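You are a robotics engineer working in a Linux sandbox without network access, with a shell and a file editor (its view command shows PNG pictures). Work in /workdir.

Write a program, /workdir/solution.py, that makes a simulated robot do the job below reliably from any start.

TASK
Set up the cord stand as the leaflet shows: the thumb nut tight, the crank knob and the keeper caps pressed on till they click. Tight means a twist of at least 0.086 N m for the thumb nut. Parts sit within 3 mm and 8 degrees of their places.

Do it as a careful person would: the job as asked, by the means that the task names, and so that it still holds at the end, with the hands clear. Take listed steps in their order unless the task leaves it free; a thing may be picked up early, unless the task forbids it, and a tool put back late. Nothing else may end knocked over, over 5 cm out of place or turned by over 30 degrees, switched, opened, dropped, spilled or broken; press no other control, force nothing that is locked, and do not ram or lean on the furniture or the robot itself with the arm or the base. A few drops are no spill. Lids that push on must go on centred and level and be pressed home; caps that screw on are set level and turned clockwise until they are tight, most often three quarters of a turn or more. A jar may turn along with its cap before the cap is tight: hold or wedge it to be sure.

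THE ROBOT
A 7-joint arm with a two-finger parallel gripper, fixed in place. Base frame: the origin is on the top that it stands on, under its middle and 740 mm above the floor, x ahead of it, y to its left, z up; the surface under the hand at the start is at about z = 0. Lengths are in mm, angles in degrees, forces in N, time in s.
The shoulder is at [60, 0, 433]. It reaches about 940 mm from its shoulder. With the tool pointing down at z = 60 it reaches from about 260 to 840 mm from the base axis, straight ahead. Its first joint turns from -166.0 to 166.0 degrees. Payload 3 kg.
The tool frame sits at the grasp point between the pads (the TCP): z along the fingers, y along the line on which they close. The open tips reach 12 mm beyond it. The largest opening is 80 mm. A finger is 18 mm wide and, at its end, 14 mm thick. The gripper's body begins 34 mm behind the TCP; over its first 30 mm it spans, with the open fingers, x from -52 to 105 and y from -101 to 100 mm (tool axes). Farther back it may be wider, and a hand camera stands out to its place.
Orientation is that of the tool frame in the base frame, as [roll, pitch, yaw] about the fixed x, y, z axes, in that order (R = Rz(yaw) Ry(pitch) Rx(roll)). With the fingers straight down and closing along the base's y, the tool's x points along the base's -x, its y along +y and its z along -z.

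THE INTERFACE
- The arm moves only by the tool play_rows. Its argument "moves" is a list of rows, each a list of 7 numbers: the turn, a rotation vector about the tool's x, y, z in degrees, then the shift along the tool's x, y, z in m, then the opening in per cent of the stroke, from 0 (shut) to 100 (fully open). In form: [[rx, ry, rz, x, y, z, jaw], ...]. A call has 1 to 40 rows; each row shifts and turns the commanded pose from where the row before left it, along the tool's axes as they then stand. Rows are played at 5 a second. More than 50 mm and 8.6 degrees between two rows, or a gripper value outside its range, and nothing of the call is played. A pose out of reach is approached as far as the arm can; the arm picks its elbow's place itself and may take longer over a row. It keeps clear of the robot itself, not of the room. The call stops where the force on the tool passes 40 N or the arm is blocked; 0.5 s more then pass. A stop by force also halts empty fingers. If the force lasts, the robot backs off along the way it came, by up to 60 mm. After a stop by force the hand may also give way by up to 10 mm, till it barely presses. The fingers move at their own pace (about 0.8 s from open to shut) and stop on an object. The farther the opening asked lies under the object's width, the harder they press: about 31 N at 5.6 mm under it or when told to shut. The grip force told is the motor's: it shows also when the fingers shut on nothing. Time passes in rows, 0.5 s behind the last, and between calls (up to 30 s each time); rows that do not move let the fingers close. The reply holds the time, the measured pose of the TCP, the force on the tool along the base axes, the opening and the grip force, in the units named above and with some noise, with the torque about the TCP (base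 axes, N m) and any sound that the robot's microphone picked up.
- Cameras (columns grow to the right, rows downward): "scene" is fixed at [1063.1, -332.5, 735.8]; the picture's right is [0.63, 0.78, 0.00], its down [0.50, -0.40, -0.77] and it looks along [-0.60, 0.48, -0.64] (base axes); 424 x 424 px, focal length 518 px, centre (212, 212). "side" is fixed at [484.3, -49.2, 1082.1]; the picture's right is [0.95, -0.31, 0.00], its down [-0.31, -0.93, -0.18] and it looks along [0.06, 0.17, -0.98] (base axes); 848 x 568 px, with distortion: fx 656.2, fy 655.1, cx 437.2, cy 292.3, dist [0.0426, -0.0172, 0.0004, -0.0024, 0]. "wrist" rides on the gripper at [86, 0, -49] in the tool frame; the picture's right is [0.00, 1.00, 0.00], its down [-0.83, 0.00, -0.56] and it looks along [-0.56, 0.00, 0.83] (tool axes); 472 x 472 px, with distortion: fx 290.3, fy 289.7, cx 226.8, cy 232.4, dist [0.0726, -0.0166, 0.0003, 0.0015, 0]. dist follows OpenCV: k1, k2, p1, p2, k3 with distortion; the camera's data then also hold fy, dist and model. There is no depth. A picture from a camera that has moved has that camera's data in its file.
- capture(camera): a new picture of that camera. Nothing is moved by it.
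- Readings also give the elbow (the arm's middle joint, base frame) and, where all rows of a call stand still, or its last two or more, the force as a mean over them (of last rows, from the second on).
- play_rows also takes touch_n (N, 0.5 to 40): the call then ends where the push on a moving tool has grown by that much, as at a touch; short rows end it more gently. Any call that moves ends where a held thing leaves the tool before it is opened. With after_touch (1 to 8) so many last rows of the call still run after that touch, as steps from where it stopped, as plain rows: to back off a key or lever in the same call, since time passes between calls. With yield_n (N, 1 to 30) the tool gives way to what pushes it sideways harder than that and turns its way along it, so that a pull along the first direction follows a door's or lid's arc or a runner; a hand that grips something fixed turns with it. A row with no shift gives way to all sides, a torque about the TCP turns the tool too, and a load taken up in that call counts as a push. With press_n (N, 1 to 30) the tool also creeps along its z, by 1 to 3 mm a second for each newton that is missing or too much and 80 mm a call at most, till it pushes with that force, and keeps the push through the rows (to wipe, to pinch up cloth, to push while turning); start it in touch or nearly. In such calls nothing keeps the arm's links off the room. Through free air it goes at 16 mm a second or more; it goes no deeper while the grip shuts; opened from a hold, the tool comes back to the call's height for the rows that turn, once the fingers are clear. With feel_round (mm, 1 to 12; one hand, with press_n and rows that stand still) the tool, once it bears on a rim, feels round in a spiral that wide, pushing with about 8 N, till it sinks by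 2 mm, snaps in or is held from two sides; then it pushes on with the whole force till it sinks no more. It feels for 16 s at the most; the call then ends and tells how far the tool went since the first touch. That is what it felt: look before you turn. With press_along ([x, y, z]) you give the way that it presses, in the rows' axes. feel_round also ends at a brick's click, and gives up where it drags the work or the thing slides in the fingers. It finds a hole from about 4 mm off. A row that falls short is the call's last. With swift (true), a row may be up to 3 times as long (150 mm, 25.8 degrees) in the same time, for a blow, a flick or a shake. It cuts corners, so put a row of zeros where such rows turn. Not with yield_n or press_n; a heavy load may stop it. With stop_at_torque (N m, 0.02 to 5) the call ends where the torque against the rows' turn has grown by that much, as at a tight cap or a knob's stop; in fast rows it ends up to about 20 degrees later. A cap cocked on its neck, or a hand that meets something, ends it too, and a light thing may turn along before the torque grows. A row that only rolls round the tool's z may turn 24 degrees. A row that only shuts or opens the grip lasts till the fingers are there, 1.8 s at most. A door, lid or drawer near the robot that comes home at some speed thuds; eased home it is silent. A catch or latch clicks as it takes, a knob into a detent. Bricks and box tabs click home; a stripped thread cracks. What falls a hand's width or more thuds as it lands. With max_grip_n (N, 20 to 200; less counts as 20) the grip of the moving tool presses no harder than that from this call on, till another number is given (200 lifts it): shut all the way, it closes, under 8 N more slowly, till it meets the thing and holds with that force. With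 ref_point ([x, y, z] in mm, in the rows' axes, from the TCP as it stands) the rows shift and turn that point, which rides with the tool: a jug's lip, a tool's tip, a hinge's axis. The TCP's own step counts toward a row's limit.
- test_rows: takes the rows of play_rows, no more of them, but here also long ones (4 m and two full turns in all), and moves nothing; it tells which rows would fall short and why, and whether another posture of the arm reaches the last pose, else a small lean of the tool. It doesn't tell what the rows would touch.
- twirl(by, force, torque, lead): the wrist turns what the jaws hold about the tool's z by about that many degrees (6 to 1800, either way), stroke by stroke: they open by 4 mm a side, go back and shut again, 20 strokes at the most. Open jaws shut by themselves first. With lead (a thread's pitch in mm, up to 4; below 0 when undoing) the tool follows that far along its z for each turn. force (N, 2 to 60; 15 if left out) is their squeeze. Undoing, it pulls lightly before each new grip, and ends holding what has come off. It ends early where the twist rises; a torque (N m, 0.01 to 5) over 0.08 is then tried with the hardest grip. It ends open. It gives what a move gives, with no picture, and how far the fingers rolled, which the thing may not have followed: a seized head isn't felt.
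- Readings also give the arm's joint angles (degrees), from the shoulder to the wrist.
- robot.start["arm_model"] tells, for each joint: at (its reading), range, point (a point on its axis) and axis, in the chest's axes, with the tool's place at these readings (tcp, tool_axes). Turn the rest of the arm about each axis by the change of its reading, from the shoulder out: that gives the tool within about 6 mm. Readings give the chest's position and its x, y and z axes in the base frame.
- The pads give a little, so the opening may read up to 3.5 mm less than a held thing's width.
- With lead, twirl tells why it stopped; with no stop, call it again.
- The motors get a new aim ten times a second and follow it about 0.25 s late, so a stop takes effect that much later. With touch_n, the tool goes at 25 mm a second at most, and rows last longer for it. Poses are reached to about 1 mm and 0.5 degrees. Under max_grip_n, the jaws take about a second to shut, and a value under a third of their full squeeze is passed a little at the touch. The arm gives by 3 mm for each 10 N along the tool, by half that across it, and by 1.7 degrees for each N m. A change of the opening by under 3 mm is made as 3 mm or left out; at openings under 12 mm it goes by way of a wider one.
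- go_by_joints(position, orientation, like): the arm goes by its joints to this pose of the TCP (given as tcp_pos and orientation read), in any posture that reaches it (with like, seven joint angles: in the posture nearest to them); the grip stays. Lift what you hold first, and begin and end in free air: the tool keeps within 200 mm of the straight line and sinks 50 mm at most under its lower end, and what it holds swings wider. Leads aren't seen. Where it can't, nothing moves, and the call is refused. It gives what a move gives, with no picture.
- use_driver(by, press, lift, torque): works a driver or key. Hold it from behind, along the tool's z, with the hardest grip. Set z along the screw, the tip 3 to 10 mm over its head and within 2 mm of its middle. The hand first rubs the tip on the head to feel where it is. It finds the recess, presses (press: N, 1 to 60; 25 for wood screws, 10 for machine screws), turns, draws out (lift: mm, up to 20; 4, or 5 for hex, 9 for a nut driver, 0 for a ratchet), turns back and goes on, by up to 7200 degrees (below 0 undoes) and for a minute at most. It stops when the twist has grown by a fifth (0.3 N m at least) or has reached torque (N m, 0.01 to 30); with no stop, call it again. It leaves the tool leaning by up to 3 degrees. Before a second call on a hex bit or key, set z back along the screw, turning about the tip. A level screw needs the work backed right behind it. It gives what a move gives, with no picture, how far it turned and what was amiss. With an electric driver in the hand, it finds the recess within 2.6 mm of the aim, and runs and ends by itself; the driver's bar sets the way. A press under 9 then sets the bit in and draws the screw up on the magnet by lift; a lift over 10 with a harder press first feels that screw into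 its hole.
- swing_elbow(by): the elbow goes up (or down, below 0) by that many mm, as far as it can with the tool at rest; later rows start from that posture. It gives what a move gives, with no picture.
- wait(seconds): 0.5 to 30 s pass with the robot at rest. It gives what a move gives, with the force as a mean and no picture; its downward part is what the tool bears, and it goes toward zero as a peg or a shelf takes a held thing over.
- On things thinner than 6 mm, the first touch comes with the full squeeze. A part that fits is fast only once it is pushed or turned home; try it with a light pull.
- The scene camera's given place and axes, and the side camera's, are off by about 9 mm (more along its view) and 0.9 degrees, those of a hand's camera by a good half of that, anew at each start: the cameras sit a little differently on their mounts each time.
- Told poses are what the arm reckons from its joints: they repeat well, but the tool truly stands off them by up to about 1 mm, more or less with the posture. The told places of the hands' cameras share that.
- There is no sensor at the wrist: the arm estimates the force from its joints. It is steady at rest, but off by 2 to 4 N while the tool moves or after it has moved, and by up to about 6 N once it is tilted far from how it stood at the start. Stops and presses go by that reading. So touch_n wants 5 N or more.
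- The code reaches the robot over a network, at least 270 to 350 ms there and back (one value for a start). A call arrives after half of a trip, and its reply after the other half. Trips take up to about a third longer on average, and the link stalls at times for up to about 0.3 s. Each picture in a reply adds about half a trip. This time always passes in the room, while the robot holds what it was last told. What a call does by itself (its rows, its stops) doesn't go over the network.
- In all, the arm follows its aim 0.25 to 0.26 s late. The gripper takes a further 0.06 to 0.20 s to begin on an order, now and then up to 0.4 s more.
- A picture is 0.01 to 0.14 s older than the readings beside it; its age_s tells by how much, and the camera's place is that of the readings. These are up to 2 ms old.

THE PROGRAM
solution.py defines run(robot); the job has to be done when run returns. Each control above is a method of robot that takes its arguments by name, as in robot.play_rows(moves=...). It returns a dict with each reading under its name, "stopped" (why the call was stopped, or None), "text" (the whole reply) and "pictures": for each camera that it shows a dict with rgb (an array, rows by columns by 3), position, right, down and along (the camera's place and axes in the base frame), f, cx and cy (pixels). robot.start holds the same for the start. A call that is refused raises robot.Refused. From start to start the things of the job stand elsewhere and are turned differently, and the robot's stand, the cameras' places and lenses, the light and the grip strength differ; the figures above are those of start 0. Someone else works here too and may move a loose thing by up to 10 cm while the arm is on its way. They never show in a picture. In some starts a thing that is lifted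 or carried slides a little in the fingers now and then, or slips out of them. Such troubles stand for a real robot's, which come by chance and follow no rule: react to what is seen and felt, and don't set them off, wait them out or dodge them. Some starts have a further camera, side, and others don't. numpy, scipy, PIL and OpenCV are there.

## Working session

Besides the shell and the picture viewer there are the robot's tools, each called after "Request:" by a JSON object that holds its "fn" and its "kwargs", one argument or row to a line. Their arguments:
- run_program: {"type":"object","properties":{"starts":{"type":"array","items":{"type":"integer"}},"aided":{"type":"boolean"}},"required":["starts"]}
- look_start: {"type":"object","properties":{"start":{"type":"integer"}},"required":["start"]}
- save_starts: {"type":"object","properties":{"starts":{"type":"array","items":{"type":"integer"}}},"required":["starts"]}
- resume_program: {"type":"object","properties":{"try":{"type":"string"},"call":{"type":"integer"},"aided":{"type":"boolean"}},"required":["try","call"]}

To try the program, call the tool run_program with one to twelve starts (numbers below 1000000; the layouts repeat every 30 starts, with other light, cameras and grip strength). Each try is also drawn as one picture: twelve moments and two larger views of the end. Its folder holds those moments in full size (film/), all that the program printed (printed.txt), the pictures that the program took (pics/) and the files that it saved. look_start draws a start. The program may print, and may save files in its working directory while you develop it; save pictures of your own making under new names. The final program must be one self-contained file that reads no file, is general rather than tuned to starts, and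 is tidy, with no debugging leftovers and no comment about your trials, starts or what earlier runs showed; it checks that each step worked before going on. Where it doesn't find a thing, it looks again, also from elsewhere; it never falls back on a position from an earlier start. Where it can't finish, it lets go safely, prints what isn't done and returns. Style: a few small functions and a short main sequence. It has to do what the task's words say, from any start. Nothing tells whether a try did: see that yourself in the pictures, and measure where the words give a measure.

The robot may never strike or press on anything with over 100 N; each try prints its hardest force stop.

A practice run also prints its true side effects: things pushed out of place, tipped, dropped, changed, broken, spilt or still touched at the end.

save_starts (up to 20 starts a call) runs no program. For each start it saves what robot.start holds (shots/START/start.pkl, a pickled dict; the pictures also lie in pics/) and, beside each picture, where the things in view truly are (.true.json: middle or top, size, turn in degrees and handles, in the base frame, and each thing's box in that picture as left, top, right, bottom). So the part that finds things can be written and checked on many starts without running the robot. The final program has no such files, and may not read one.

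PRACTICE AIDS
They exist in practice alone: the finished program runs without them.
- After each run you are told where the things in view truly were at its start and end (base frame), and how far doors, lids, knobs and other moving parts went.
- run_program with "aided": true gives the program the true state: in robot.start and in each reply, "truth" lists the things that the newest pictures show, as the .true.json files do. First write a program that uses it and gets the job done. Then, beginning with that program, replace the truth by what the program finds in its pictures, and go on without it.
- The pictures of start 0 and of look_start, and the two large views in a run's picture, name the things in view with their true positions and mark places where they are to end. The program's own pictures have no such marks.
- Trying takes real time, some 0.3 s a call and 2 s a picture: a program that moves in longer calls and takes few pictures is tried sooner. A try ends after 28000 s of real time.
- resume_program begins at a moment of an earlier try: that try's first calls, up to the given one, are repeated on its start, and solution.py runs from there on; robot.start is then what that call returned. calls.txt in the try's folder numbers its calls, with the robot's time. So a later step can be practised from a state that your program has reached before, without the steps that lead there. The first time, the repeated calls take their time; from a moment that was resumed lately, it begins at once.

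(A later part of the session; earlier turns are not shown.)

```bash
cd /workdir/dev; cat base.py arm.py
```

```text
"""Sets up the cord stand in the order of its leaflet.

Lengths are in mm and angles in degrees. Once the stand is found, all places are in its frame:
the origin is on the table under its middle, x runs along the board, y toward the leaflet.
"""
import heapq
from collections import namedtuple
from functools import cache
from itertools import product

import cv2
import numpy as np
from scipy.optimize import least_squares
from scipy.spatial.transform import Rotation

UP = np.array([0.0, 0.0, 1.0])
BOARD = (305, 120, 9)   # half length, half width, top
PLATE = (132, 75, 21)

# What stands on the plate and the board, as upright cylinders.
Post = namedtuple('Post', 'x y radius top')
STUD, AXLE, ROLLER_PIN = Post(2, 0, 3, 93), Post(80, 20, 4, 84), Post(80, -34, 3, 67)
SPINDLES = [Post(-98, 38, 4, 91), Post(-98, -38, 4, 91)]
SOCKETS = [Post(-40, 30, 14, 37), Post(-40, -30, 14, 37)]
PEDESTALS = [post._replace(radius=11, top=49) for post in (STUD, AXLE, ROLLER_PIN)]
EYE_HOLDERS = [Post(-190, -15, 14, 21), Post(-260, -15, 14, 21)]
DISC_RAILS = [Post(178, -20, 17, 16), Post(233, -20, 17, 16)]


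class Trouble(Exception):
    """A step did not go as planned."""


# ---------------------------------------------------------------- geometry

def unit(v):
    return np.asarray(v, float) / (np.linalg.norm(v) + 1e-12)


def heading(yaw):
    return np.array([np.cos(np.radians(yaw)), np.sin(np.radians(yaw)), 0.0])


def azimuth(v):
    return np.degrees(np.arctan2(v[1], v[0]))


def wrap(angle, low=-180):
    return (angle - low) % 360 + low


def spin(yaw):
    return np.array([heading(yaw), heading(yaw + 90), UP]).T


def rotation(vector):
    return cv2.Rodrigues(np.asarray(vector, float))[0]


def tilted(yaw, tilt):
    """The upright direction, tipped toward the heading yaw."""
    return heading(yaw) * np.sin(np.radians(tilt)) + UP * np.cos(np.radians(tilt))


class Pose(namedtuple('Pose', 'p yaw lean', defaults=[0])):
    """The fingers close across the heading yaw; the hand tips toward it by lean, camera behind."""

    @property
    def R(self):
        y, z = heading(self.yaw + 90), -tilted(self.yaw, self.lean)
        return np.array([np.cross(y, z), y, z]).T

    def raised(self, distance):
        return self._replace(p=self.p + distance * UP)

    def backed(self, distance):
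        return self._replace(p=self.p + distance * tilted(self.yaw, self.lean))

    def resembles(self, other):
        turn = max(abs(wrap(self.yaw - other.yaw)), abs(self.lean - other.lean))
        return turn < 20 and np.linalg.norm(self.p - other.p) < 20


# ---------------------------------------------------------------- pictures

class View:
    """A picture with its camera. calib: the stand's x, y, z, yaw and six errors of the camera mount."""

    def __init__(self, picture, calib):
        self.picture = picture
        self.log = np.log(cv2.GaussianBlur(picture['rgb'].astype(np.float32), (0, 0), 0.7) + 4)
        self.focal = np.array([picture['f'], picture.get('fy', picture['f'])])
        self.middle = np.array([picture['cx'], picture['cy']])
        self.dist = np.array(picture.get('dist', np.zeros(5)), float)
        self.place(calib)

    def place(self, calib):
        told = np.array([self.picture[k] for k in ('right', 'down', 'along')], float).T
        turn = spin(-calib[3])
        self.R = turn @ told @ rotation(np.radians(calib[7:]))
        self.p = turn @ (self.picture['position'] + told @ calib[4:7] - calib[:3])
        return self

    def project(self, points):
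        d = (points - self.p) @ self.R
        depth = np.maximum(d[..., 2], 1)
        x, y = d[..., 0] / depth, d[..., 1] / depth
        k1, k2, p1, p2, _ = self.dist
        r2 = np.minimum(x * x + y * y, 2.5)
        gain = 1 + k1 * r2 + k2 * r2 * r2
        bent = [x * gain + 2 * p1 * x * y + p2 * (r2 + 2 * x * x), y * gain + p1 * (r2 + 2 * y * y) + 2 * p2 * x * y]
        return np.stack(bent, -1) * self.focal + self.middle

    def hit(self, pixels, z):
        """Where the rays through the pixels meet the height z."""
        flat = (np.asarray(pixels, float) - self.middle) / self.focal
        xy = cv2.undistortPoints(flat.reshape(-1, 1, 2), np.eye(3), self.dist).reshape(-1, 2)
        rays = np.c_[xy, np.ones(len(xy))] @ self.R.T
        return (self.p + rays * (z - self.p[2]) / np.minimum(rays[:, 2:], -0.01)).reshape(*flat.shape[:-1], 3)

    def shows(self, pixels, margin=4):
        """Whether the pixels lie in the picture and clear of the open fingers."""
        u, v = pixels[..., 0], pixels[..., 1]
        rows, cols = self.log.shape[:2]
        inside = (u > margin) & (u < cols - margin) & (v > margin) & (v < rows - margin)
        fingers = (v > 300 - margin) & (abs(u - 229) > 108 - margin) & ('dist' in self.picture)
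        return inside & ~fingers

    def at(self, points, image=None):
        return sample(self.log if image is None else image, self.project(points))


def sample(image, pixels):
    q = np.atleast_2d(pixels[..., 0]).astype(np.float32), np.atleast_2d(pixels[..., 1]).astype(np.float32)
    values = cv2.remap(image, *q, cv2.INTER_LINEAR, borderMode=cv2.BORDER_REPLICATE)
    return values.reshape(pixels.shape[:-1] + image.shape[2:])


def grid(xs, ys, z):
    x, y = np.meshgrid(xs, ys)
    return np.dstack([x, y, np.full(x.shape, float(z))])


def line(a, b, n):
    """Edge samples, each a point and the edge's direction."""
    a, b = np.array(a, float), np.array(b, float)
    return np.c_[a + (b - a) * (np.arange(n)[:, None] + 0.5) / n, np.tile(unit(b - a), (n, 1))]


def rectangle(x, y, hx, hy, z, n):
    corners = [(x - hx, y - hy, z), (x + hx, y - hy, z), (x + hx, y + hy, z), (x - hx, y + hy, z)]
    return [line(corners[i - 1], corners[i], n) for i in range(4)]


def circle(centre, axis, radius, n):
    a = unit(np.cross(axis, [0.31, 0.83, 0.46]))
    b, angles = np.cross(axis, a), np.arange(n)[:, None] * 2 * np.pi / n
    return np.hstack([centre + radius * (a * np.cos(angles) + b * np.sin(angles)), b * np.cos(angles) - a * np.sin(angles)])


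def flanks(foot, top, radius, eye, n):
    """The two straight outlines of a cylinder, seen from eye."""
    axis = unit(np.subtract(top, foot))
    toward = eye - foot - axis * np.dot(eye - foot, axis)
    c = min(radius / np.linalg.norm(toward), 1)
    offsets = [radius * (unit(toward) * c + side * np.cross(axis, unit(toward)) * np.sqrt(1 - c * c)) for side in (1, -1)]
    return [line(foot + o, top + o, n) for o in offsets]


def snap(view, edges, reach, strength):
    """The strongest edge in the picture near each sample: its pixel, its normal, whether there is one."""
    at = view.project(edges[:, :3])
    along = view.project(edges[:, :3] + 0.1 * edges[:, 3:]) - at
    along /= np.linalg.norm(along, axis=1)[:, None] + 1e-9
    normal = np.c_[-along[:, 1], along[:, 0]]
    steps = np.arange(-reach - 1, reach + 1.01, 0.5)
    across = at[:, None] + normal[:, None] * steps[:, None]
    profile = sum(sample(view.log, across + k * along[:, None]) for k in (-1.5, 0, 1.5)) / 3
    slope = strength(profile)
    best = np.argmax(slope[:, 1:-1], 1) + 1
    a, b, c = (slope[np.arange(len(best)), best + k] for k in (-1, 0, 1))
    shift = steps[best + 1] + 0.25 * (a - c) / np.minimum(a - 2 * b + c, -1e-6)
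    return at + normal * shift[:, None], normal, (b >= a) & (b >= c) & (b > 0.05) & view.shows(at)


def any_edge(profile):
    """The strength of an edge, with changes of hue counting more than those of light."""
    colour = np.exp(profile)
    change = (colour[:, 2:] - colour[:, :-2]) / colour.mean(1, keepdims=True)
    grey = change.mean(2, keepdims=True)
    return np.linalg.norm(np.concatenate([grey, 2.5 * (change - grey)], 2), axis=2)


def wood_edge(profile):
    return abs((profile[:, 2:] - profile[:, :-2]) @ [1, -1, 0])


# ---------------------------------------------------------------- the stand

def find_board(view):
    """The board's rough place in the base frame, as (match, x, y, yaw); the yaw may be half a turn off."""
    xs, ys = np.arange(-600, 1000, 6), np.arange(-1000, 1000, 6)
    pixels = view.project(grid(xs, ys, BOARD[2]))
    colour, seen = sample(view.log, pixels), view.shows(pixels)
    warmth = np.clip(colour[..., 0] - colour[..., 1], -0.3, 0.3) * seen
    best = (0, 0, 0, 0)
    for yaw in range(0, 180, 3):
        x, y, _ = np.moveaxis(abs(grid(*[np.arange(-390, 391, 6)] * 2, 0) @ spin(yaw)), -1, 0)
        wood = (x < BOARD[0]) & (y < BOARD[1]) & ~((x < PLATE[0]) & (y < PLATE[1]))
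        green = (x < BOARD[0] + 35) & (y < BOARD[1] + 35) & ~wood
        match = cv2.filter2D(warmth, -1, np.float32(wood / wood.sum() - green / green.sum()), borderType=0)
        row, col = np.unravel_index(np.argmax(match), match.shape)
        best = max(best, (match[row, col], xs[col], ys[row], yaw))
    return best


def stand_edges(eye, fine):
    """The edges of the bare stand that show as outlines from eye."""
    edges = rectangle(0, 0, PLATE[0] - 0.2, PLATE[1] - 0.2, PLATE[2], 30) + rectangle(0, 0, *BOARD[:2], BOARD[2] - 1, 30)
    edges = [e for e in edges if np.cross(e[0, 3:], eye - e[0, :3])[2] > 10]
    if fine:
        for x, y, radius, top in [STUD, AXLE, ROLLER_PIN] + SPINDLES:
            tip = np.array([x, y, top], float)
            edges += flanks(tip - 14 * UP, tip - 2 * UP, radius, eye, 8) + [circle(tip, UP, radius - 1, 10)]
        for x, y, _, _ in SOCKETS:
            edges += rectangle(x, y, 9.85, 9.85, 37, 5) + rectangle(x, y, 4.35, 4.35, 37, 3)
    return np.vstack(edges)


def fit_stand(views, calib, reaches):
    """Refines the calibration on the stand's edges; also gives the share of them that were found."""
    spread = np.array([50, 50, 5, 6, 6, 6, 0.6, 0.6, 0.6])   # of all but z, which stays 0
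    for reach in reaches:
        edges = [stand_edges(v.place(calib).p, reach < 6) for v in views]
        found = [snap(v, e, reach, any_edge if reach < 6 else wood_edge) for v, e in zip(views, edges)]

        def misses(x):
            return np.concatenate([((v.place(np.insert(x, 2, 0)).project(e[:, :3]) - at) * normal).sum(1)[ok]
                                   for v, e, (at, normal, ok) in zip(views, edges, found)]
                                  + [(x - np.r_[calib[[0, 1, 3]], np.zeros(6)]) / spread])
        fit = least_squares(misses, np.delete(calib, 2), loss='cauchy', f_scale=reach / 4, max_nfev=8)
        calib = np.insert(fit.x, 2, 0)
    shown = sum(v.shows(v.place(calib).project(e[:, :3])).sum() for v, e in zip(views, edges))
    return calib, (abs(fit.fun) < 1).sum() / max(shown, 100)


def lettering(views):
    """How much more white lettering lies on the plate's front strip than on its back strip."""
    strip = grid(np.arange(-30, 50), np.arange(-66, -53), PLATE[2])
    return sum(np.sign(side[0]) * v.at(strip * side)[..., 0].std()
               for v in views for side in ([1, 1, 1], [-1, -1, 1]))
from base import *

# ---------------------------------------------------------------- the arm

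CAMERA, SIGHT = np.array([86, 0, -49]), np.array([-0.56, 0, 0.83])   # in the tool frame
TRAVEL_HEIGHT = 170
LEANS = range(-35, 51, 5)   # the hand's body stays off the table at these
UNDER_WRIST = np.array([[x, y, -65] for x in range(-75, 76, 25) for y in range(-75, 76, 25)])
JOINT_RESERVE = np.array([[4, 4, 4, 39, 55, 4, 6], [-4, -4, -4, -2, -55, -4, -6]])


def block(*spans, step=6.5):
    """Points on a box, given by its spans along x, y and z, without those of its inside and its back."""
    points = np.stack(np.meshgrid(*[np.linspace(a, b, int(abs(b - a) / step) + 2) for a, b in spans]), -1)
    shell = np.ones(points.shape[:3], bool)
    shell[1:-1, 1:-1, 1:] = False
    return points[shell]


@cache
def hand_points(opening):
    """Points on the outside of the fingers, the gripper's body, the camera with its mount, and the wrist."""
    pad = opening / 2
    finger = np.vstack([block((-9, 9), (pad, pad + 14), (12, -6)), block((-11, 11), (pad, pad + 24), (-14, -26))])
    return np.vstack([finger, finger * [1, -1, 1],
                      block((-15, 15), (-97, 97), (-34, -35)), block((-20, 20), (-101, 101), (-38, -54)),
                      block((-26, 26), (-102, 102), (-62, -68)), block((-32, 32), (-102, 102), (-75, -95), step=20),
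                      block((-52, -20), (-28, 28), (-45, -70)), block((74, 106), (-20, 20), (-53, -70)),
                      block((-53, 106), (-45, 45), (-72, -95), step=12), block((-60, 60), (-60, 60), (-130, -250), step=45)])


def viewpoint(target, yaw, lean, height):
    """The pose with the fingers at this height from which the wrist camera looks straight at the target."""
    R = Pose(target, yaw, lean).R
    eye, sight = R @ CAMERA, R @ SIGHT
    return Pose(target - eye + sight * (height + eye[2] - target[2]) / sight[2], yaw, lean)


class Arm:
    """Moves the hand in the stand's frame and keeps track of the commanded pose."""

    def __init__(self, robot):
        self.robot, self.reply = robot, robot.start
        self.opening, self.load = 80, 0   # load: how far a held part reaches from the grasp point
        self.sounds, self.shut_at = '', None
        self.set_calib(np.zeros(10))

    def set_calib(self, calib):
        self.calib, self.turn = np.array(calib, float), spin(calib[3])
        self.pivot = ([60, 0, 0] - self.calib[:3]) @ self.turn
        self.pose = self.measured()

    def measured(self):
        R = self.turn.T @ Rotation.from_euler('xyz', self.reply['orientation'], degrees=True).as_matrix()
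        yaw = azimuth(R[:, 1]) - 90
        lean = np.degrees(np.arctan2(-R[:, 2] @ heading(yaw), -R[2, 2]))
        return Pose((self.reply['tcp_pos'] - self.calib[:3]) @ self.turn, yaw, lean)

    def tool_at(self, angles):
        """The tool's place and its axes (as rows) in the base frame at these joint angles."""
        model = self.robot.start['arm_model']
        p, axes = np.array(model['tcp']), np.array(model['tool_axes'])
        for point, axis, change in list(zip(model['point'], model['axis'], np.radians(angles - model['at'])))[::-1]:
            turn = rotation(change * np.array(axis)).T
            p, axes = (p - point) @ turn + point, axes @ turn
        return p + self.reply['chest position'], axes

    def in_base(self, pose):
        return self.turn @ pose.p + self.calib[:3], (self.turn @ pose.R).T

    def joints(self, pose):
        """Joint angles for the pose, with the elbow high and a reserve at each end, and by how far they miss it."""
        goal, goal_axes = self.in_base(pose)

        def misses(angles):
            p, axes = self.tool_at(angles)
            return np.r_[p - goal, (p - goal + 200 * (axes - goal_axes)).ravel(), angles[2] / 100]
        bearing = self.bearing(pose.p)
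        low, high = np.array(self.robot.start['arm_model']['range']).T + JOINT_RESERVE
        guess = [wrap(bearing + self.calib[3]), 20, 5, 130, 0, 40, wrap(bearing - pose.yaw, -225)]
        fit = least_squares(misses, np.clip(guess, low + 1, high - 1), bounds=(low, high), max_nfev=30, ftol=1e-3)
        return fit.x, np.linalg.norm(fit.fun[:-1]) / 2

    def bearing(self, point):
        return azimuth(point - self.pivot)

    def distance(self, points):
        return np.linalg.norm((points - self.pivot)[..., :2], axis=-1)

    def outline(self, pose, opening):
        """Points on the hand and under the wrist's joint, which stands out toward the arm's base."""
        R, inward = pose.R, -heading(self.bearing(pose.p))
        joint = 88 * unit(inward - (inward @ R[:, 2]) * R[:, 2]) - 207 * R[:, 2]
        return pose.p + np.vstack([hand_points(opening) @ R.T, joint + UNDER_WRIST])

    def in_reach(self, point):
        """The nearest point over which the upright hand moves with ease."""
        return self.pivot + np.clip(self.distance(point), 340, 720) * heading(self.bearing(point)) + point[2] * UP

    def way_up(self, pose):
        """The poses from this one to an upright one at the travel height, in easy reach and off the leaflet."""
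        x, y, z = pose.p
        top = self.in_reach(np.array([x, y if z > 280 else min(y, 110), max(z, TRAVEL_HEIGHT + self.load)]))
        return [pose.raised(min(top[2] - z, max(0.6 * self.distance(pose.p) - 90, 10), 90)), Pose(top, pose.yaw)]

    def arc(self, goal):
        """Closely spaced poses from here to the goal, at height 0, that go round the arm's base and spare its wrist."""
        def polar(pose):
            bearing = wrap(self.bearing(pose.p), -180 - self.calib[3])
            return np.array([self.distance(pose.p), bearing, wrap(pose.yaw - bearing, -135), pose.lean])
        first, last = polar(self.pose), polar(goal)
        n = int(max(np.linalg.norm(goal.p - self.pose.p) / 20, abs(last - first)[2:].max() / 7)) + 2
        return [Pose(self.pivot * [1, 1, 0] + distance * heading(bearing), bearing + turn, lean)
                for distance, bearing, turn, lean in np.linspace(first, last, n)]

    def strain(self, pose):
        """What it costs the arm to get to the pose: a hand near its own base, a swung elbow, a wound or bent wrist."""
        near = self.distance(pose.p + hand_points(40) @ pose.R.T).min()
        if near < 85 or abs(wrap(self.bearing(pose.p) - pose.yaw + 45)) > 155:
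            return np.inf
        q, miss = self.joints(pose)
        excess = np.maximum([150 - near, abs(q[2]) - 15, abs(q[6] + 45) - 110, -q[5]], 0)
        return 4 * miss + excess @ [0.5, 0.5, 0.125, 0.5] if miss < 25 else np.inf

    def rows(self, poses, step):
        rows, last = [], self.pose
        for pose in poses:
            turn = Rotation.from_matrix(last.R.T @ pose.R).as_rotvec()
            n = int(np.ceil(max(np.linalg.norm(pose.p - last.p) / step, np.degrees(np.linalg.norm(turn)) / 8)))
            for i in range(n):
                shift = (pose.p - last.p) @ last.R @ rotation(turn * i / n) / n
                rows.append([*np.degrees(turn / n).tolist(), *(shift / 1000).tolist(), self.opening / 0.8])
            last = pose
        return rows

    def row(self, *turn):
        return [*turn, 0, 0, 0, 0, 0, 0][:6] + [self.opening / 0.8]

    def call(self, control, **arguments):
        """Runs a control, notes what was heard and where the fingers last closed in; tells whether it ran through."""
        gap, self.reply = self.gap, control(**arguments)
        self.sounds += str(self.reply.get('heard', ''))
        if self.opening == 0 and self.gap < gap - 3:
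            self.shut_at = self.measured().p
        return not self.reply['stopped'] and 'out of reach' not in self.reply['text']

    def play(self, rows, **options):
        return self.call(self.robot.play_rows, moves=rows, **options)

    def move(self, *poses, step=30, **options):
        """Moves straight through the poses; tells whether it got to the last one."""
        rows = self.rows(poses, step)
        played = all(self.play(rows[first:first + 40], **options) for first in range(0, len(rows), 40))
        arrived = np.linalg.norm(self.measured().p - poses[-1].p) < 2.5
        self.pose = poses[-1] if played and arrived else self.measured()
        return arrived

    def reaches(self, *poses):
        """Whether the arm would get through the poses and up again."""
        rows = [self.row(), *self.rows([*poses, *self.way_up(poses[-1])], 50)]
        return 'would fall short' not in self.robot.test_rows(moves=rows[:40])

    def rise(self):
        """Goes up to the travel height; where the arm's own body is in the way, it goes outward first."""
        via, top = self.way_up(self.pose)
        for outward in 0, 10, 20, 30, 30:
            if self.move(via, top) or self.pose.p[2] > TRAVEL_HEIGHT + self.load - 15:
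                return
            via = self.pose._replace(p=self.pose.p + outward * heading(self.bearing(self.pose.p)))
        raise Trouble('the arm does not get up')

    def by_joints(self, place, like):
        """Tells whether the arm took the order to go to the place in that posture."""
        turns = Rotation.from_matrix(place[1].T).as_euler('xyz', degrees=True)
        try:
            self.call(self.robot.go_by_joints, position=place[0].tolist(), orientation=turns.tolist(), like=like.tolist())
        except self.robot.Refused:
            return False
        return True

    def swing(self, pose):
        """Goes to the pose by the joints. A flipped wrist is unwound in steps; one at its end is freed by tipping."""
        like = self.joints(pose)[0]
        for tip in (6, 0), (-6, 6), (-6, -6), (6, -6), (0, 6):
            steps = np.linspace(self.reply['joint angles'], like, 6)[1:-1]
            if self.by_joints(self.in_base(pose), like):
                if 'left the tool' not in self.reply['text']:
                    self.pose = self.measured() if self.reply['stopped'] else pose
                    return not self.reply['stopped']
            elif not all(self.by_joints(self.tool_at(angles), angles) for angles in steps):
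                self.play([self.row(*tip)] * 2)
        self.pose = self.measured()
        return False

    def cross(self, top):
        """Goes to an upright pose at the travel height, in legs that are too short to swing wide."""
        for point in np.linspace(self.pose.p, top.p, int(np.linalg.norm(top.p - self.pose.p) / 260) + 2)[1:]:
            pose = Pose(self.in_reach(point), top.yaw + self.bearing(point) - self.bearing(top.p))
            if not self.swing(pose):
                raise Trouble('the arm found no way')

    def travel(self, goal, last, opening):
        """Goes up, across and down to the goal, unless the way there, on to the last pose or back would fall short."""
        self.rise()
        hover, top = self.way_up(goal)
        self.cross(top)
        if self.opening > 0:
            self.grip(opening)
        return self.reaches(hover, goal, last) and self.move(hover, goal)

    def grip(self, opening):
        if opening != self.opening:
            self.opening = min(opening, 80)
            self.play([self.row()])

    @property
    def gap(self):
        return self.reply['finger_gap']

    def holds(self, width):
        return self.opening == 0 and abs(self.gap + 1 - width) < 2.5

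    def press(self, force, **options):
        self.play([self.row()] * 10, press_n=force, press_along=(-UP @ self.pose.R).tolist(), **options)
        self.pose = self.measured()

    def look(self):
        return View(self.robot.capture(camera='wrist')['pictures']['wrist'], self.calib)
```

```bash
cd /workdir/dev; cat vis.py scene.py
```

```text
from arm import *

# ---------------------------------------------------------------- the parts

# A round part. bevel: at its closed end, 0 if it has none; slab: how much of it, from the top, has its
# colour; looks: its usual width in a picture; gap: its width between the fingers; grip: the grasp point,
# above its middle. The guide eye is described by its ring, the wheel by its disc.
Kind = namedtuple('Kind', 'name colour radius height bore bevel slab looks gap grip')
EYE = Kind('guide eye', 'pink', 9, 8, 4.5, 0, 8, 16, 8, 6)
DISC = Kind('tension disc', 'steel', 15, 6, 3.5, 0, 1, 30, 30, 11)
SPRING = Kind('spring', 'steel', 6, 16, 0, 0, 16, 14.5, 12, 5.5)
NUT = Kind('thumb nut', 'yellow', 12.5, 13, 3, 0, 13, 25, 25, 7)
ROLLER = Kind('pinch roller', 'grey', 12, 14, 3.5, 0, 14, 26.5, 24, 6.5)
WHEEL = Kind('measuring wheel', 'yellow', 40, 12, 0, 0, 12, 80, 24, 19.5)
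KNOB = Kind('crank knob', 'red', 8, 26, 3.5, 2, 26, 22, 16, 7)
SPOOL = Kind('cord spool', 'blue', 25.5, 55, 4.5, 0, 3, 48, 51, 24)
CAP = Kind('keeper cap', 'black', 10, 16, 4.5, 2, 16, 21.5, 20, 5.5)
SHADES = {CAP: -0.9, ROLLER: -0.15, SPRING: -0.1, DISC: 0.2}   # tell the colourless parts apart
CRANK_RADIUS, CRANK_HEIGHT = 28, 12
CRANK_PIN = Post(AXLE.x + CRANK_RADIUS, AXLE.y, 2.5, 73)   # where the leaflet shows it
STEM = 38   # from the middle of a guide eye's ring to its foot
FAN = np.array([heading(a)[:2] for a in range(0, 360, 12)])


def floor_at(p, margin=0):
    x, y = abs(p[..., 0]) - margin, abs(p[..., 1]) - margin
    return np.maximum(*[top * ((x < hx) & (y < hy)) for hx, hy, top in (BOARD, PLATE)])


def support(kind, p):
    """The height at which such a part usually rests there: a disc on its rails, an eye's ring on its stem."""
    if kind is DISC and any(np.hypot(p[0] - rails.x, p[1] - rails.y) < 15 for rails in DISC_RAILS):
        return 16
    return floor_at(p) + (STEM - EYE.radius) * (kind is EYE)


def half_height(kind, tilt):
    return kind.radius * abs(np.sin(np.radians(tilt))) + kind.height / 2 * abs(np.cos(np.radians(tilt)))


class Part(namedtuple('Part', 'kind centre axis')):
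    """A round part; its axis points from the open end to the closed one."""

    def rims(self, view):
        """Points round what has the part's colour; of a spool, that is the flange toward the view."""
        k = self.kind
        side = -1 if k is SPOOL and (view.p - self.centre) @ self.axis < 0 else 1
        profile = [(k.radius, k.slab), (k.radius, k.bevel), (k.radius - k.bevel, 0)]
        ring = circle(0, self.axis, 1, 32)[:, :3]
        return np.vstack([self.end(side) - side * depth * self.axis + radius * ring for radius, depth in profile])

    def end(self, side):
        return self.centre + side * self.axis * self.kind.height / 2

    def edges(self, view):
        """Edge samples on the part's outline, and on the rim and bore of the end that faces the view."""
        points = self.rims(view)
        pixels = view.project(points)
        ring = cv2.convexHull(pixels.astype(np.float32), returnPoints=False)[:, 0]
        ring = np.r_[ring, ring[0]]
        length = np.r_[0, np.cumsum(np.linalg.norm(np.diff(pixels[ring], axis=0), axis=1))]
        spots = np.linspace(0, length[-1], 48, endpoint=False)
        a, b = (np.array([np.interp(spots + d, length, c, period=length[-1]) for c in points[ring].T]).T for d in (-0.3, 0.3))
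        edges = [np.c_[(a + b) / 2, (b - a) / np.linalg.norm(b - a, axis=1)[:, None]]]
        facing = unit(view.p - self.centre) @ self.axis
        if abs(facing) > 0.45 and self.kind.bore and not (self.kind.bevel and facing > 0):
            end = self.end(np.sign(facing))
            edges += [circle(end, self.axis, self.kind.bore, 16), circle(end, self.axis, self.kind.radius, 24)]
        return np.vstack(edges)

    def motions(self, n):
        """The first n ways to move: three shifts, a swing about the upright, a tip."""
        tip = unit(np.cross(self.axis, UP + [1e-3, 0, 0]))
        return np.r_[np.eye(6)[:3], np.c_[np.zeros((2, 3)), [np.cross(self.axis, tip), tip]]][:n]

    def moved(self, change):
        return self._replace(centre=self.centre + change[:3], axis=rotation(change[3:] / 10) @ self.axis)

    def mean(self, view, mask):
        """The mean of one of the view's masks within the part's outline."""
        inside = np.zeros(view.log.shape[:2], np.uint8)
        cv2.fillConvexPoly(inside, cv2.convexHull(np.int32(view.project(self.rims(view)).round())), 1)
        return view.masks[mask][inside > 0].sum() / max(inside.sum(), 1)

    def cover(self, view):
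        return self.mean(view, self.kind.colour)

    def explains(self, other):
        """Whether the other sighting is of this part's colour and too near to be a part of its own."""
        along = (other.centre - self.centre) @ self.axis
        across = np.linalg.norm(other.centre - self.centre - along * self.axis)
        distance = np.hypot(max(abs(along) - self.kind.height / 2, 0), max(across - self.kind.radius, 0))
        return distance < 0.9 * other.kind.radius and (other.kind is self.kind or {self.kind, other.kind} < set(SHADES))

    def posts(self):
        """The room that the part takes up, however it is turned."""
        (x, y, z), k = self.centre, self.kind
        if k is WHEEL:
            return [Post(x, y, k.radius, z + 3), Post(x, y, k.gap / 2, z + 18)]
        return [Post(x, y, max(k.radius, k.height / 2) + 2, z + max(k.height / 2, 10))]

    @property
    def tilt(self):
        return np.degrees(np.arccos(np.clip(self.axis[2], -1, 1)))


def settled(part):
    """The part moved onto what it rests on, if that is near."""
    around = circle(part.centre, UP, part.kind.radius / 2, 8)[:, :3]
    levels = np.r_[floor_at(around), [support(part.kind, p) for p in around]]
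    sunk = min(levels + half_height(part.kind, part.tilt) - part.centre[2], key=abs)
    return part._replace(centre=part.centre + UP * sunk * (abs(sunk) < 5))


def resting(kind, point):
    """A part as it would usually rest at that point or below it."""
    return Part(kind, np.r_[point[:2], support(kind, point) + half_height(kind, 90 * (kind is EYE))], UP)


def reference_colour(views):
    """The colour half way between the board's and the table's: the pictures' white balance."""
    patches = grid(range(-280, 280, 4), range(-112, -84, 4), BOARD[2]), grid(range(-280, 280, 6), range(-300, -140, 6), 0)
    return np.mean([np.median(np.vstack([v.at(patch)[v.shows(v.project(patch))] for v in views]), 0) for patch in patches], 0)


def morph(mask, how, size):
    return cv2.morphologyEx(np.uint8(mask), how, cv2.getStructuringElement(cv2.MORPH_ELLIPSE, (size, size))) > 0


def colour_masks(view, balance):
    """The pixels of each colour. 'bare' are table, board and plate; 'shade' is the brightness against those."""
    r, light, b = np.moveaxis(np.float32(view.log - balance), -1, 0)
    red, blue = r - light, b - light
    pale = blue + 0.36 * red
    bare = (abs(pale) < 0.11) & (abs(red) < 0.33)
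    shade = light - cv2.blur(light * bare, (61, 61)) / (cv2.blur(np.float32(bare), (61, 61)) + 1e-3)
    grey, dull = (pale > 0.125) & (red < 0.19) & (blue < 0.45), (red < 0.4) & (blue < 0.45)
    masks = {'grey': morph(grey | dull & (shade < -0.8), cv2.MORPH_OPEN, 5),
             'black': morph(grey & (shade < 0.15) | dull & (shade < -0.62), cv2.MORPH_OPEN, 7),
             'steel': morph(grey, cv2.MORPH_CLOSE, 5),
             'yellow': (pale < -0.17) & (shade > -1) | (pale < -0.4),
             'red': (red > 0.55) & (pale > 0.1),
             'blue': morph(blue > 0.44, cv2.MORPH_OPEN, 9),
             'pink': (pale > 0.16) & (red > 0.12) & (red < 0.5)}
    masks = {name: morph(mask, cv2.MORPH_CLOSE, 3) for name, mask in masks.items()}
    return masks | {'bare': bare, 'green': bare & (red < -0.08), 'shade': shade}


def halves(blob):
    """The two ends of a blob that has a waist, as it has where two parts touch."""
    hull = cv2.convexHull(blob, returnPoints=False)[:, 0]
    bays = []
    for first, last in zip(np.sort(hull), np.r_[np.sort(hull)[1:], hull.min() + len(blob)]):
        shore = blob[np.arange(first, last + 1) % len(blob)] - blob[first]
        depths = abs(shore @ unit([shore[-1, 1], -shore[-1, 0]]))
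        bays.append((depths.max(), (first + depths.argmax()) % len(blob)))
    (depth, a), (_, b) = sorted(bays)[-2:]
    a, b = sorted((a, b))
    return [blob[a:b + 1], np.r_[blob[b:], blob[:a + 1]]] if depth > 1.5 + len(blob) / 200 else []


def blobs(view, mask):
    outlines = cv2.findContours(np.uint8(mask), cv2.RETR_EXTERNAL, cv2.CHAIN_APPROX_NONE)[0]
    whole = [c[:, 0] for c in outlines if len(c) > 11 and view.shows(c, 1).all()]
    return whole + [half for blob in whole for half in halves(blob) if len(half) > 11]


def oddness(view, blob, kind, point):
    """How much the blob's size differs from what a part of this kind shows at that point."""
    depth = max((point - view.p) @ view.R[:, 2], 1)
    area = (cv2.contourArea(cv2.convexHull(blob)) + len(blob) / 2) * depth / np.linalg.norm(point - view.p)
    return abs(np.log(2 * np.sqrt(area / np.pi) * depth / view.focal[0] / kind.looks))


def sightings(view):
    """Blobs that may be loose parts, as (doubt, part); the parts are taken to be upright."""
    masks = view.masks
    families = [(masks['grey'] | masks['steel'], SHADES), (masks['yellow'], [NUT, WHEEL])]
    for mask, kinds in families + [(masks[kind.colour], [kind]) for kind in (EYE, KNOB, SPOOL)]:
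        for blob in blobs(view, mask):
            middle, guesses = (blob.min(0) + blob.max(0)) / 2, []
            shade = np.median(sample(masks['shade'], middle + 0.6 * (blob - middle)))
            for kind in kinds:
                rise = kind.height - kind.slab / 2
                point = view.hit(middle, rise + support(kind, view.hit(middle, rise + 9)))
                doubt = 10 * oddness(view, blob, kind, point) + 3 * abs(shade - SHADES.get(kind, shade))
                guesses.append((doubt, Part(kind, point - (rise - kind.height / 2) * UP, UP)))
            doubt, part = min(guesses, key=lambda g: g[0])
            around = sample(np.float32(masks['bare']), middle + 1.7 * (blob - middle)).mean()
            distance = np.linalg.norm(part.centre - view.p)
            on_lettering = (abs(part.centre[:2] - [10, -62]) < [50, 12]).all()
            if distance < 450 and (doubt < 9 if part.kind is SPOOL else doubt < 4.5 and around > 0.4):
                yield doubt + distance / 100 - 2 * around + 10 * on_lettering, part


def blob_extents(view, kind, near):
    """How far the blob that is most like the part reaches in each direction of the picture, or None."""
    leeway = max(25, kind.height) * view.focal[0] / np.linalg.norm(near - view.p)
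    found = [(np.linalg.norm(b.mean(0) - view.project(near)) / leeway + 2 * oddness(view, b, kind, near), b)
             for b in blobs(view, view.masks[kind.colour])]
    cost, blob = min(found, key=lambda f: f[0], default=(9, None))
    return (blob @ FAN.T).max(0) + 0.4 if cost < 2.5 else None


def sighted(seen, part, rest):
    """The part moved to where the blobs' middles point, with its lowest point at the height rest."""
    rise = (part.kind.height - part.kind.slab) / 2 * abs(part.axis[2])
    height = rest + half_height(part.kind, part.tilt) + rise
    points = [v.hit(2 * e @ FAN / len(FAN), height) for v, e in seen]
    return part._replace(centre=np.median(points, 0) - rise * UP)


def fit_blobs(seen, start, freedom, rest):
    """Fits the part's outline to the blobs (view, extents), with its lowest point near the height rest."""
    def misses(x):
        part = start.moved(x[1:] @ freedom)
        lowest = part.centre[2] - half_height(part.kind, part.tilt)
        return np.concatenate([(v.project(part.rims(v)) @ FAN.T).max(0) + x[0] - e for v, e in seen]
                              + [[x[0], (lowest - rest) / 1.5], x[4:] / 100])
    fit = least_squares(misses, np.zeros(1 + len(freedom)), loss='soft_l1', f_scale=0.7, max_nfev=10)
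    fit = least_squares(misses, fit.x, loss='arctan', f_scale=1.2, max_nfev=8)
    return fit.cost / len(seen), start.moved(fit.x[1:] @ freedom)


def fit_edges(views, part, freedom):
    """Refines a part's pose on its edges; also gives the share of them that were found."""
    for reach in 3, 2, 1.5:
        edges = [part.edges(v) for v in views]
        found = [snap(v, e, reach, any_edge) for v, e in zip(views, edges)]

        def misses(x):
            change = x @ freedom
            points = [(e[:, :3] - part.centre) @ rotation(change[3:] / 10).T + part.centre + change[:3] for e in edges]
            return np.concatenate([((v.project(p) - at) * normal).sum(1)[ok]
                                   for v, p, (at, normal, ok) in zip(views, points, found)] + [change / 4])
        fit = least_squares(misses, np.zeros(len(freedom)), loss='cauchy', f_scale=reach / 3, max_nfev=8)
        part = part.moved(fit.x @ freedom)
    return part, (abs(fit.fun[:-6]) < 0.8).sum() / sum(map(len, edges))


def openness(views, part, side):
    """Above 0 if the views show a dark bore in that end of the part, below 0 if they show it closed."""
    end, evidence = part.end(side), 0
    for view in views:
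        facing = unit(view.p - end) @ part.axis * side
        bore, face = (np.median(view.at(circle(end, part.axis, r, 16)[:, :3]).mean(1))
                      for r in (0.5 * part.kind.bore, part.kind.radius - 2.5))
        evidence += max(facing - 0.15, 0) * (np.clip(face - bore, 0, 0.6) - 0.22)
    return evidence


def objections(views, part):
    """What speaks against a pose: a bore in the closed end, too dark a shade, a rim sunk into the floor."""
    kind, rims = part.kind, part.rims(views[0])
    wrong_end = openness(views, part, 1) - openness(views, part, -1) if kind.bevel else 0
    darkness = SHADES.get(kind, -9) - np.mean([part.mean(view, 'shade') for view in views])
    sunk = (floor_at(rims, -3) - rims[:, 2]).max()
    return 12 * wrong_end + 60 * max(darkness - 0.35, 0) + 2 * max(sunk - 4, 0)


def ways_to_rest(kind, near):
    """Starting axes, each with the number of ways it may move and a cost for being unusual."""
    at_edge = np.ptp(floor_at(circle(near, UP, kind.radius + 9, 16))) > 0
    ways = [(UP, 3, 0)] + [(heading(a), 4, 1) for a in range(0, 180, 45)]
    ways += [(tilted(a, 30), 5, 2 if at_edge else 8) for a in range(0, 360, 90)]
    return ways + [(-axis, n, cost + 0.3) for axis, n, cost in ways if kind.bevel]


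def hypotheses(views, kind, near):
    """The poses in which the views may show the part, as (cost, misfit of its outline, part), best first.
    A lying spool may turn a flange to one view only; the others still show its edges."""
    top = near + (kind.height - kind.slab) / 2 * UP
    seen = [(v, e) for v in views for e in [blob_extents(v, kind, top)] if e is not None]
    if len(seen) < (1 if kind is SPOOL else 2):
        return []
    views, fits, found = views if kind is SPOOL else [v for v, _ in seen], [], []
    for axis, n, cost in ways_to_rest(kind, near):
        rest = support(kind, near) if n < 5 else floor_at(near, -kind.radius)
        start = sighted(seen, Part(kind, near, axis), rest)
        misfit, part = fit_blobs(seen, start, start.motions(n), rest)
        fits.append((cost + misfit, misfit, n, part))
    for cost, misfit, n, part in sorted(fits, key=lambda f: f[0]):
        alike = [part.axis @ other.axis for _, _, other in found]
        if len(found) < 5 and all((a if kind.bevel else abs(a)) < 0.98 for a in alike):
            part, share = fit_edges(views, part, part.motions(n)) if kind is not SPRING else (part, 0.7)
            found.append((cost - 0.5 * misfit - 20 * share + objections(views, part), misfit, part))
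    return sorted(found, key=lambda f: f[0])


def crank_angle(views, wheel):
    """The heading from the wheel's middle to its crank pin, which is grey where the wheel is yellow."""
    angles = np.arange(0, 360, 0.5)
    tips = wheel.end(1) + CRANK_HEIGHT * wheel.axis + CRANK_RADIUS * np.array([heading(a) for a in angles])
    greyness = [v.at(tips, cv2.GaussianBlur(v.log[..., 2] - v.log[..., 0], (0, 0), 2)) for v in views]
    greyness = np.array([g - np.percentile(g, 30) for g in greyness])
    return angles[np.argmax(greyness.min(0) + 0.2 * greyness.sum(0))]


def stem_direction(views, eye):
    """The way from a guide eye's ring along its stem, of which the upper face shows as steel."""
    if eye.centre[2] > floor_at(eye.centre) + STEM - 3 and abs(eye.axis[2]) < 0.05:
        return -UP
    ways = np.array([tilted(yaw, tilt) for yaw in range(0, 360, 2) for tilt in range(30, 180, 2)])
    points = eye.centre + EYE.height / 2 * UP + np.arange(14, STEM, 4)[:, None, None] * ways
    steel = [v.at(points, cv2.GaussianBlur(np.float32(v.masks['steel']), (0, 0), 4)).sum(0) for v in views]
    return ways[np.argmax(sum(steel) + np.min(steel, 0))]
from vis import *

# ---------------------------------------------------------------- the work place

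MAP_X, MAP_Y, MAP_STEP = 700, 500, 4


class Scene:
    """What is known of the table: the stand and all on it, the loose parts, other things in the way."""

    def __init__(self, robot, needed):
        self.arm = Arm(robot)
        self.posts = [STUD, AXLE, ROLLER_PIN, *SPINDLES, *SOCKETS, *PEDESTALS, *EYE_HOLDERS, *DISC_RAILS]
        self.loose = [(-9, resting(kind, np.array(holder[:2])))
                      for kind, holders in ((EYE, EYE_HOLDERS), (DISC, DISC_RAILS)) for holder in holders]
        self.clutter = np.full((2 * MAP_Y // MAP_STEP, 2 * MAP_X // MAP_STEP), -99.0)
        self.balance = None
        self.needed, self.mounted = needed, []
        self.held = None   # the grasp of the part in the fingers
        self.tried, self.refuted = [], []   # grasps tried in this step; parts that were not where they seemed to be

    def room(self, points, target=None, least_radius=0, slack=0):
        """The least distance of the points from all that stands on the table but the target and smaller loose parts.
        The clutter is taken to be lower by slack."""
        parts = [part for doubt, part in self.loose if doubt < 10 and part.kind.radius > least_radius]
        posts = np.array(self.posts + [post for part in parts for post in part.posts()])
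        if target:
            posts = posts[np.hypot(*(posts[:, :2] - target.centre[:2]).T) > target.kind.gap / 2 + 5]
        x, y, z = points[points[:, 2] < 125 + self.arm.load].T[:, :, None]
        gaps = np.maximum(np.hypot(x - posts[:, 0], y - posts[:, 1]) - posts[:, 2], z - posts[:, 3])
        return min(gaps.min(initial=99), (points[:, 2] - self.clutter_at(points)).min() + slack)

    def clutter_at(self, points):
        return sample(self.clutter, (points[:, :2] + [MAP_X, MAP_Y]) / MAP_STEP)

    def crowding(self, poses, opening, target):
        """What it costs that the hand comes near other things at these poses and on its way down to them.
        Small loose parts and the clutter's height are known with doubt, so they do not rule a pose out."""
        hover, top = self.arm.way_up(poses[0])
        way = [Pose(hover.p + t * (top.p - hover.p), top.yaw, (1 - t) * hover.lean) for t in (0, 0.2, 0.5, 1)]
        cost = 0
        for pose in poses[::-1] + way:
            points = self.arm.outline(pose, opening)
            room = self.room(points, target)
            if room < 1.5 and self.room(points, target, least_radius=20, slack=25) < 1.5:
                return np.inf
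            cost = max(cost, 3 * (12 - room) if room >= 1.5 else 300)
        return cost

    def lowest_clear(self, pose):
        """The pose raised till the hand and the part in it are well clear of everything."""
        while True:
            points = self.arm.outline(pose, self.held.width)
            part_room = min(self.room(pose.p[None]), pose.p[2] - floor_at(pose.p, self.arm.load) - 15) - self.arm.load
            if part_room > 10 and min(self.room(points), (points[:, 2] - floor_at(points, 5)).min()) > 10:
                return pose
            pose = pose.raised(6)

    def carry(self, goal):
        """Takes the held part to the goal, no higher than need be, so that it falls softly if it slips."""
        arc = self.arm.arc(goal)
        heights = np.array([self.lowest_clear(pose).p[2] for pose in arc])
        ramps = 20 * np.maximum(abs(np.subtract.outer(*[range(len(arc))] * 2)) - 1, 0)
        route = [pose.raised(height) for pose, height in zip(arc, (heights - ramps).max(1))]
        return self.arm.move(route[0], step=8) and self.arm.move(*route[1:], goal)

    def go(self, options, target=None, short=lambda pose: pose):
        """Takes the hand short of the best option (cost, pose, opening) that it has room for and that the arm reaches.
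        The costs of crowding, of strain and of being like a refused pose are added as an option comes to the top."""
        arm, options, refused = self.arm, list(options), []
        queue = sorted((option[0], -2, i) for i, option in enumerate(options))
        while queue and queue[0][0] < np.inf and len(refused) < 30:
            cost, stage, i = heapq.heappop(queue)
            pose, opening = options[i][1:3]
            if stage == -2:
                heapq.heappush(queue, (cost + self.crowding([short(pose), pose], opening, target), -1, i))
            elif stage == -1:
                heapq.heappush(queue, (cost + arm.strain(pose), 0, i))
            elif stage < len(refused):
                heapq.heappush(queue, (cost + 60 * sum(map(pose.resembles, refused[stage:])), len(refused), i))
            elif self.held and self.carry(short(pose)) and arm.reaches(pose) or arm.travel(short(pose), pose, opening):
                return options[i]
            else:
                refused.append(pose)
        raise Trouble('the hand has no room or does not reach there')

    def look(self):
        view = self.arm.look()
        if self.balance is not None:
            self.note(view)
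        return view

    def look_at(self, target, height, turn, lean=0, part=None):
        """Looks at the target from about that side (against its bearing), or from the next best one."""
        def option(swing, tip):
            pose = viewpoint(target, self.arm.bearing(target) + turn + swing, tip, height)
            hidden = part and self.room(np.linspace(target, pose.p + pose.R @ CAMERA, 50), part) < part.kind.radius
            return abs(swing) / 4 + abs(tip - lean) / 3 + (30 if hidden else 0), pose, 80
        self.go(option(swing, tip) for swing in range(-180, 180, 20) for tip in range(-10, 51, 10))
        return self.look()

    def note(self, view):
        """Strikes out the sightings that the view belies and adds its own, keeping the surest of each part."""
        def belied(part):
            shown = view.shows(view.project(part.rims(view))).all() and np.linalg.norm(part.centre - view.p) < 300
            return shown and part.cover(view) < 0.05 and self.room(np.linspace(part.centre, view.p, 120), part) > 10
        view.masks = colour_masks(view, self.balance)
        self.loose = [(doubt, part) for doubt, part in self.loose if doubt < -5 or not belied(part)]
        for doubt, part in sightings(view):
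            if self.room(np.linspace(part.centre, view.p, 120), least_radius=99) > 3:
                same = [s for s in self.loose if s[1].kind is part.kind and self.near(s[1], part.centre)]
                doubt += 5 * sum(other.kind is part.kind and self.near(other, part.centre) for other in self.refuted)
                self.forget(part)
                self.loose.append(min(same + [(doubt, part)], key=lambda s: s[0]))
        self.loose = [(doubt, part) for doubt, part in self.loose if part.kind in self.needed]

    def expect(self, kind, point):
        """Notes where to look first for such a part."""
        self.loose.append((-11, resting(kind, point)))

    @staticmethod
    def near(part, point):
        return np.hypot(*(part.centre - point)[:2]) < part.kind.radius + 10

    def forget(self, part):
        self.loose = [s for s in self.loose if s[1].kind is not part.kind or not self.near(s[1], part.centre)]

    def survey(self, turn=0):
        rows = [(100, (-300, -100, 100, 280)), (-60, (330, 110, -110, -330)), (-220, (-330, -110, 110, 330))]
        return [self.look_at(np.array([x, y, 0.0]), 200, turn) for y, xs in rows for x in xs]

    def map_clutter(self, views):
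        """Large areas without table are things 60 mm high; behind the board they rise like the leaflet."""
        floor = grid(range(-MAP_X, MAP_X, MAP_STEP), range(-MAP_Y, MAP_Y, MAP_STEP), 0)
        seen = [v.shows(v.project(floor)) & (np.linalg.norm(floor - v.p, axis=2) < 750) for v in views]
        green = sum(v.at(floor, np.float32(v.masks['green'])) * s for v, s in zip(views, seen)) / np.maximum(sum(seen), 1)
        things = morph(cv2.blur(np.maximum(green, floor_at(floor) > 0), (7, 7)) < 0.45, cv2.MORPH_OPEN, 23)
        behind = (floor[..., 1] > BOARD[1]) & (abs(floor[..., 0]) < BOARD[0])
        depth = MAP_STEP * np.cumsum(np.maximum.accumulate(things & behind), axis=0)
        self.clutter = np.where(things | (depth > 0), np.clip(depth * np.tan(np.radians(55)), 60, 270), -99.0)

    def find_stand(self):
        """Finds the stand in the scene picture, or else by looking round, and checks it from above."""
        arm = self.arm
        rough = find_board(View(arm.robot.start['pictures']['scene'], arm.calib))
        for x, y in [rough[1:3]] + [550 * heading(bearing)[:2] for bearing in (0, 35, -35, 70, -70)]:
            view = self.look_at(np.array([x, y, 20.0]), 300, 0, lean=10)
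            match, x, y, yaw = find_board(view)
            calib, share = fit_stand([view], np.r_[x, y, 0, yaw, np.zeros(6)], (12, 8))
            if match > 0.15 and share > 0.5 and abs(lettering([view])) > 0.03:
                calib[3] += 180 * (lettering([view]) < 0)
                arm.set_calib(calib)
                return view
        raise Trouble('the stand was not found')

    def explore(self):
        """Measures the stand and the camera's mount, and takes stock of the table."""
        views = [self.find_stand()]
        for turn, lean, height in (-80, 0, 170), (0, 20, 150), (90, 0, 150), (180, 0, 190):
            views.append(self.look_at(40 * UP, height, turn, lean))
        self.arm.set_calib(fit_stand(views, self.arm.calib, (20, 12, 8, 5, 3, 2))[0])
        views += self.survey()
        calib, share = fit_stand(views, self.arm.calib, (4, 2, 1.5))
        if share < 0.5:
            raise Trouble('the stand could not be measured')
        self.arm.set_calib(calib)
        self.balance = reference_colour(views)
        for view in views:
            view.masks = colour_masks(view, self.balance)
        self.map_clutter(views)
        for view in views:
            self.note(view)

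    def inspect(self, guess):
        """Looks at a part from three sides; gives its pose and the views, or None if it is not there."""
        kind = guess.kind
        again = 40 * sum(np.linalg.norm(other.centre - guess.centre) < 40 for other in self.refuted)
        views = [self.look_at(guess.centre, 110 + guess.centre[2], turn + again, part=guess) for turn in (-75, 45, 165)]
        self.forget(guess)
        for cost, misfit, part in hypotheses(views, kind, guess.centre)[:1]:
            in_place = any(other.kind is kind and np.linalg.norm(other.centre - part.centre) < 10 for other in self.mounted)
            if cost < 5 and misfit < 17 and not in_place:
                part = settled(part)
                self.loose = [s for s in self.loose if not part.explains(s[1])] + [(-10, part)]
                return part, views
        self.refuted.append(guess)

    def find(self, kind):
        """Goes through the places where such a part was seen; if it is at none, surveys the table anew.
        What the fingers keep missing may be something else, so it is trusted less each time."""
        def misses(part):
            return sum(self.near(part, pose.p) for pose in self.tried)
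        for turn in None, 90, 180:
            if turn:
                self.survey(turn)
            for _ in range(6):
                guesses = [s for s in self.loose if s[1].kind is kind and (turn or misses(s[1]) < 3)]
                found = guesses and self.inspect(min(guesses, key=lambda s: s[0] + 6 * misses(s[1]))[1])
                if found:
                    return found
        raise Trouble(f'no {kind.name} was found')
```

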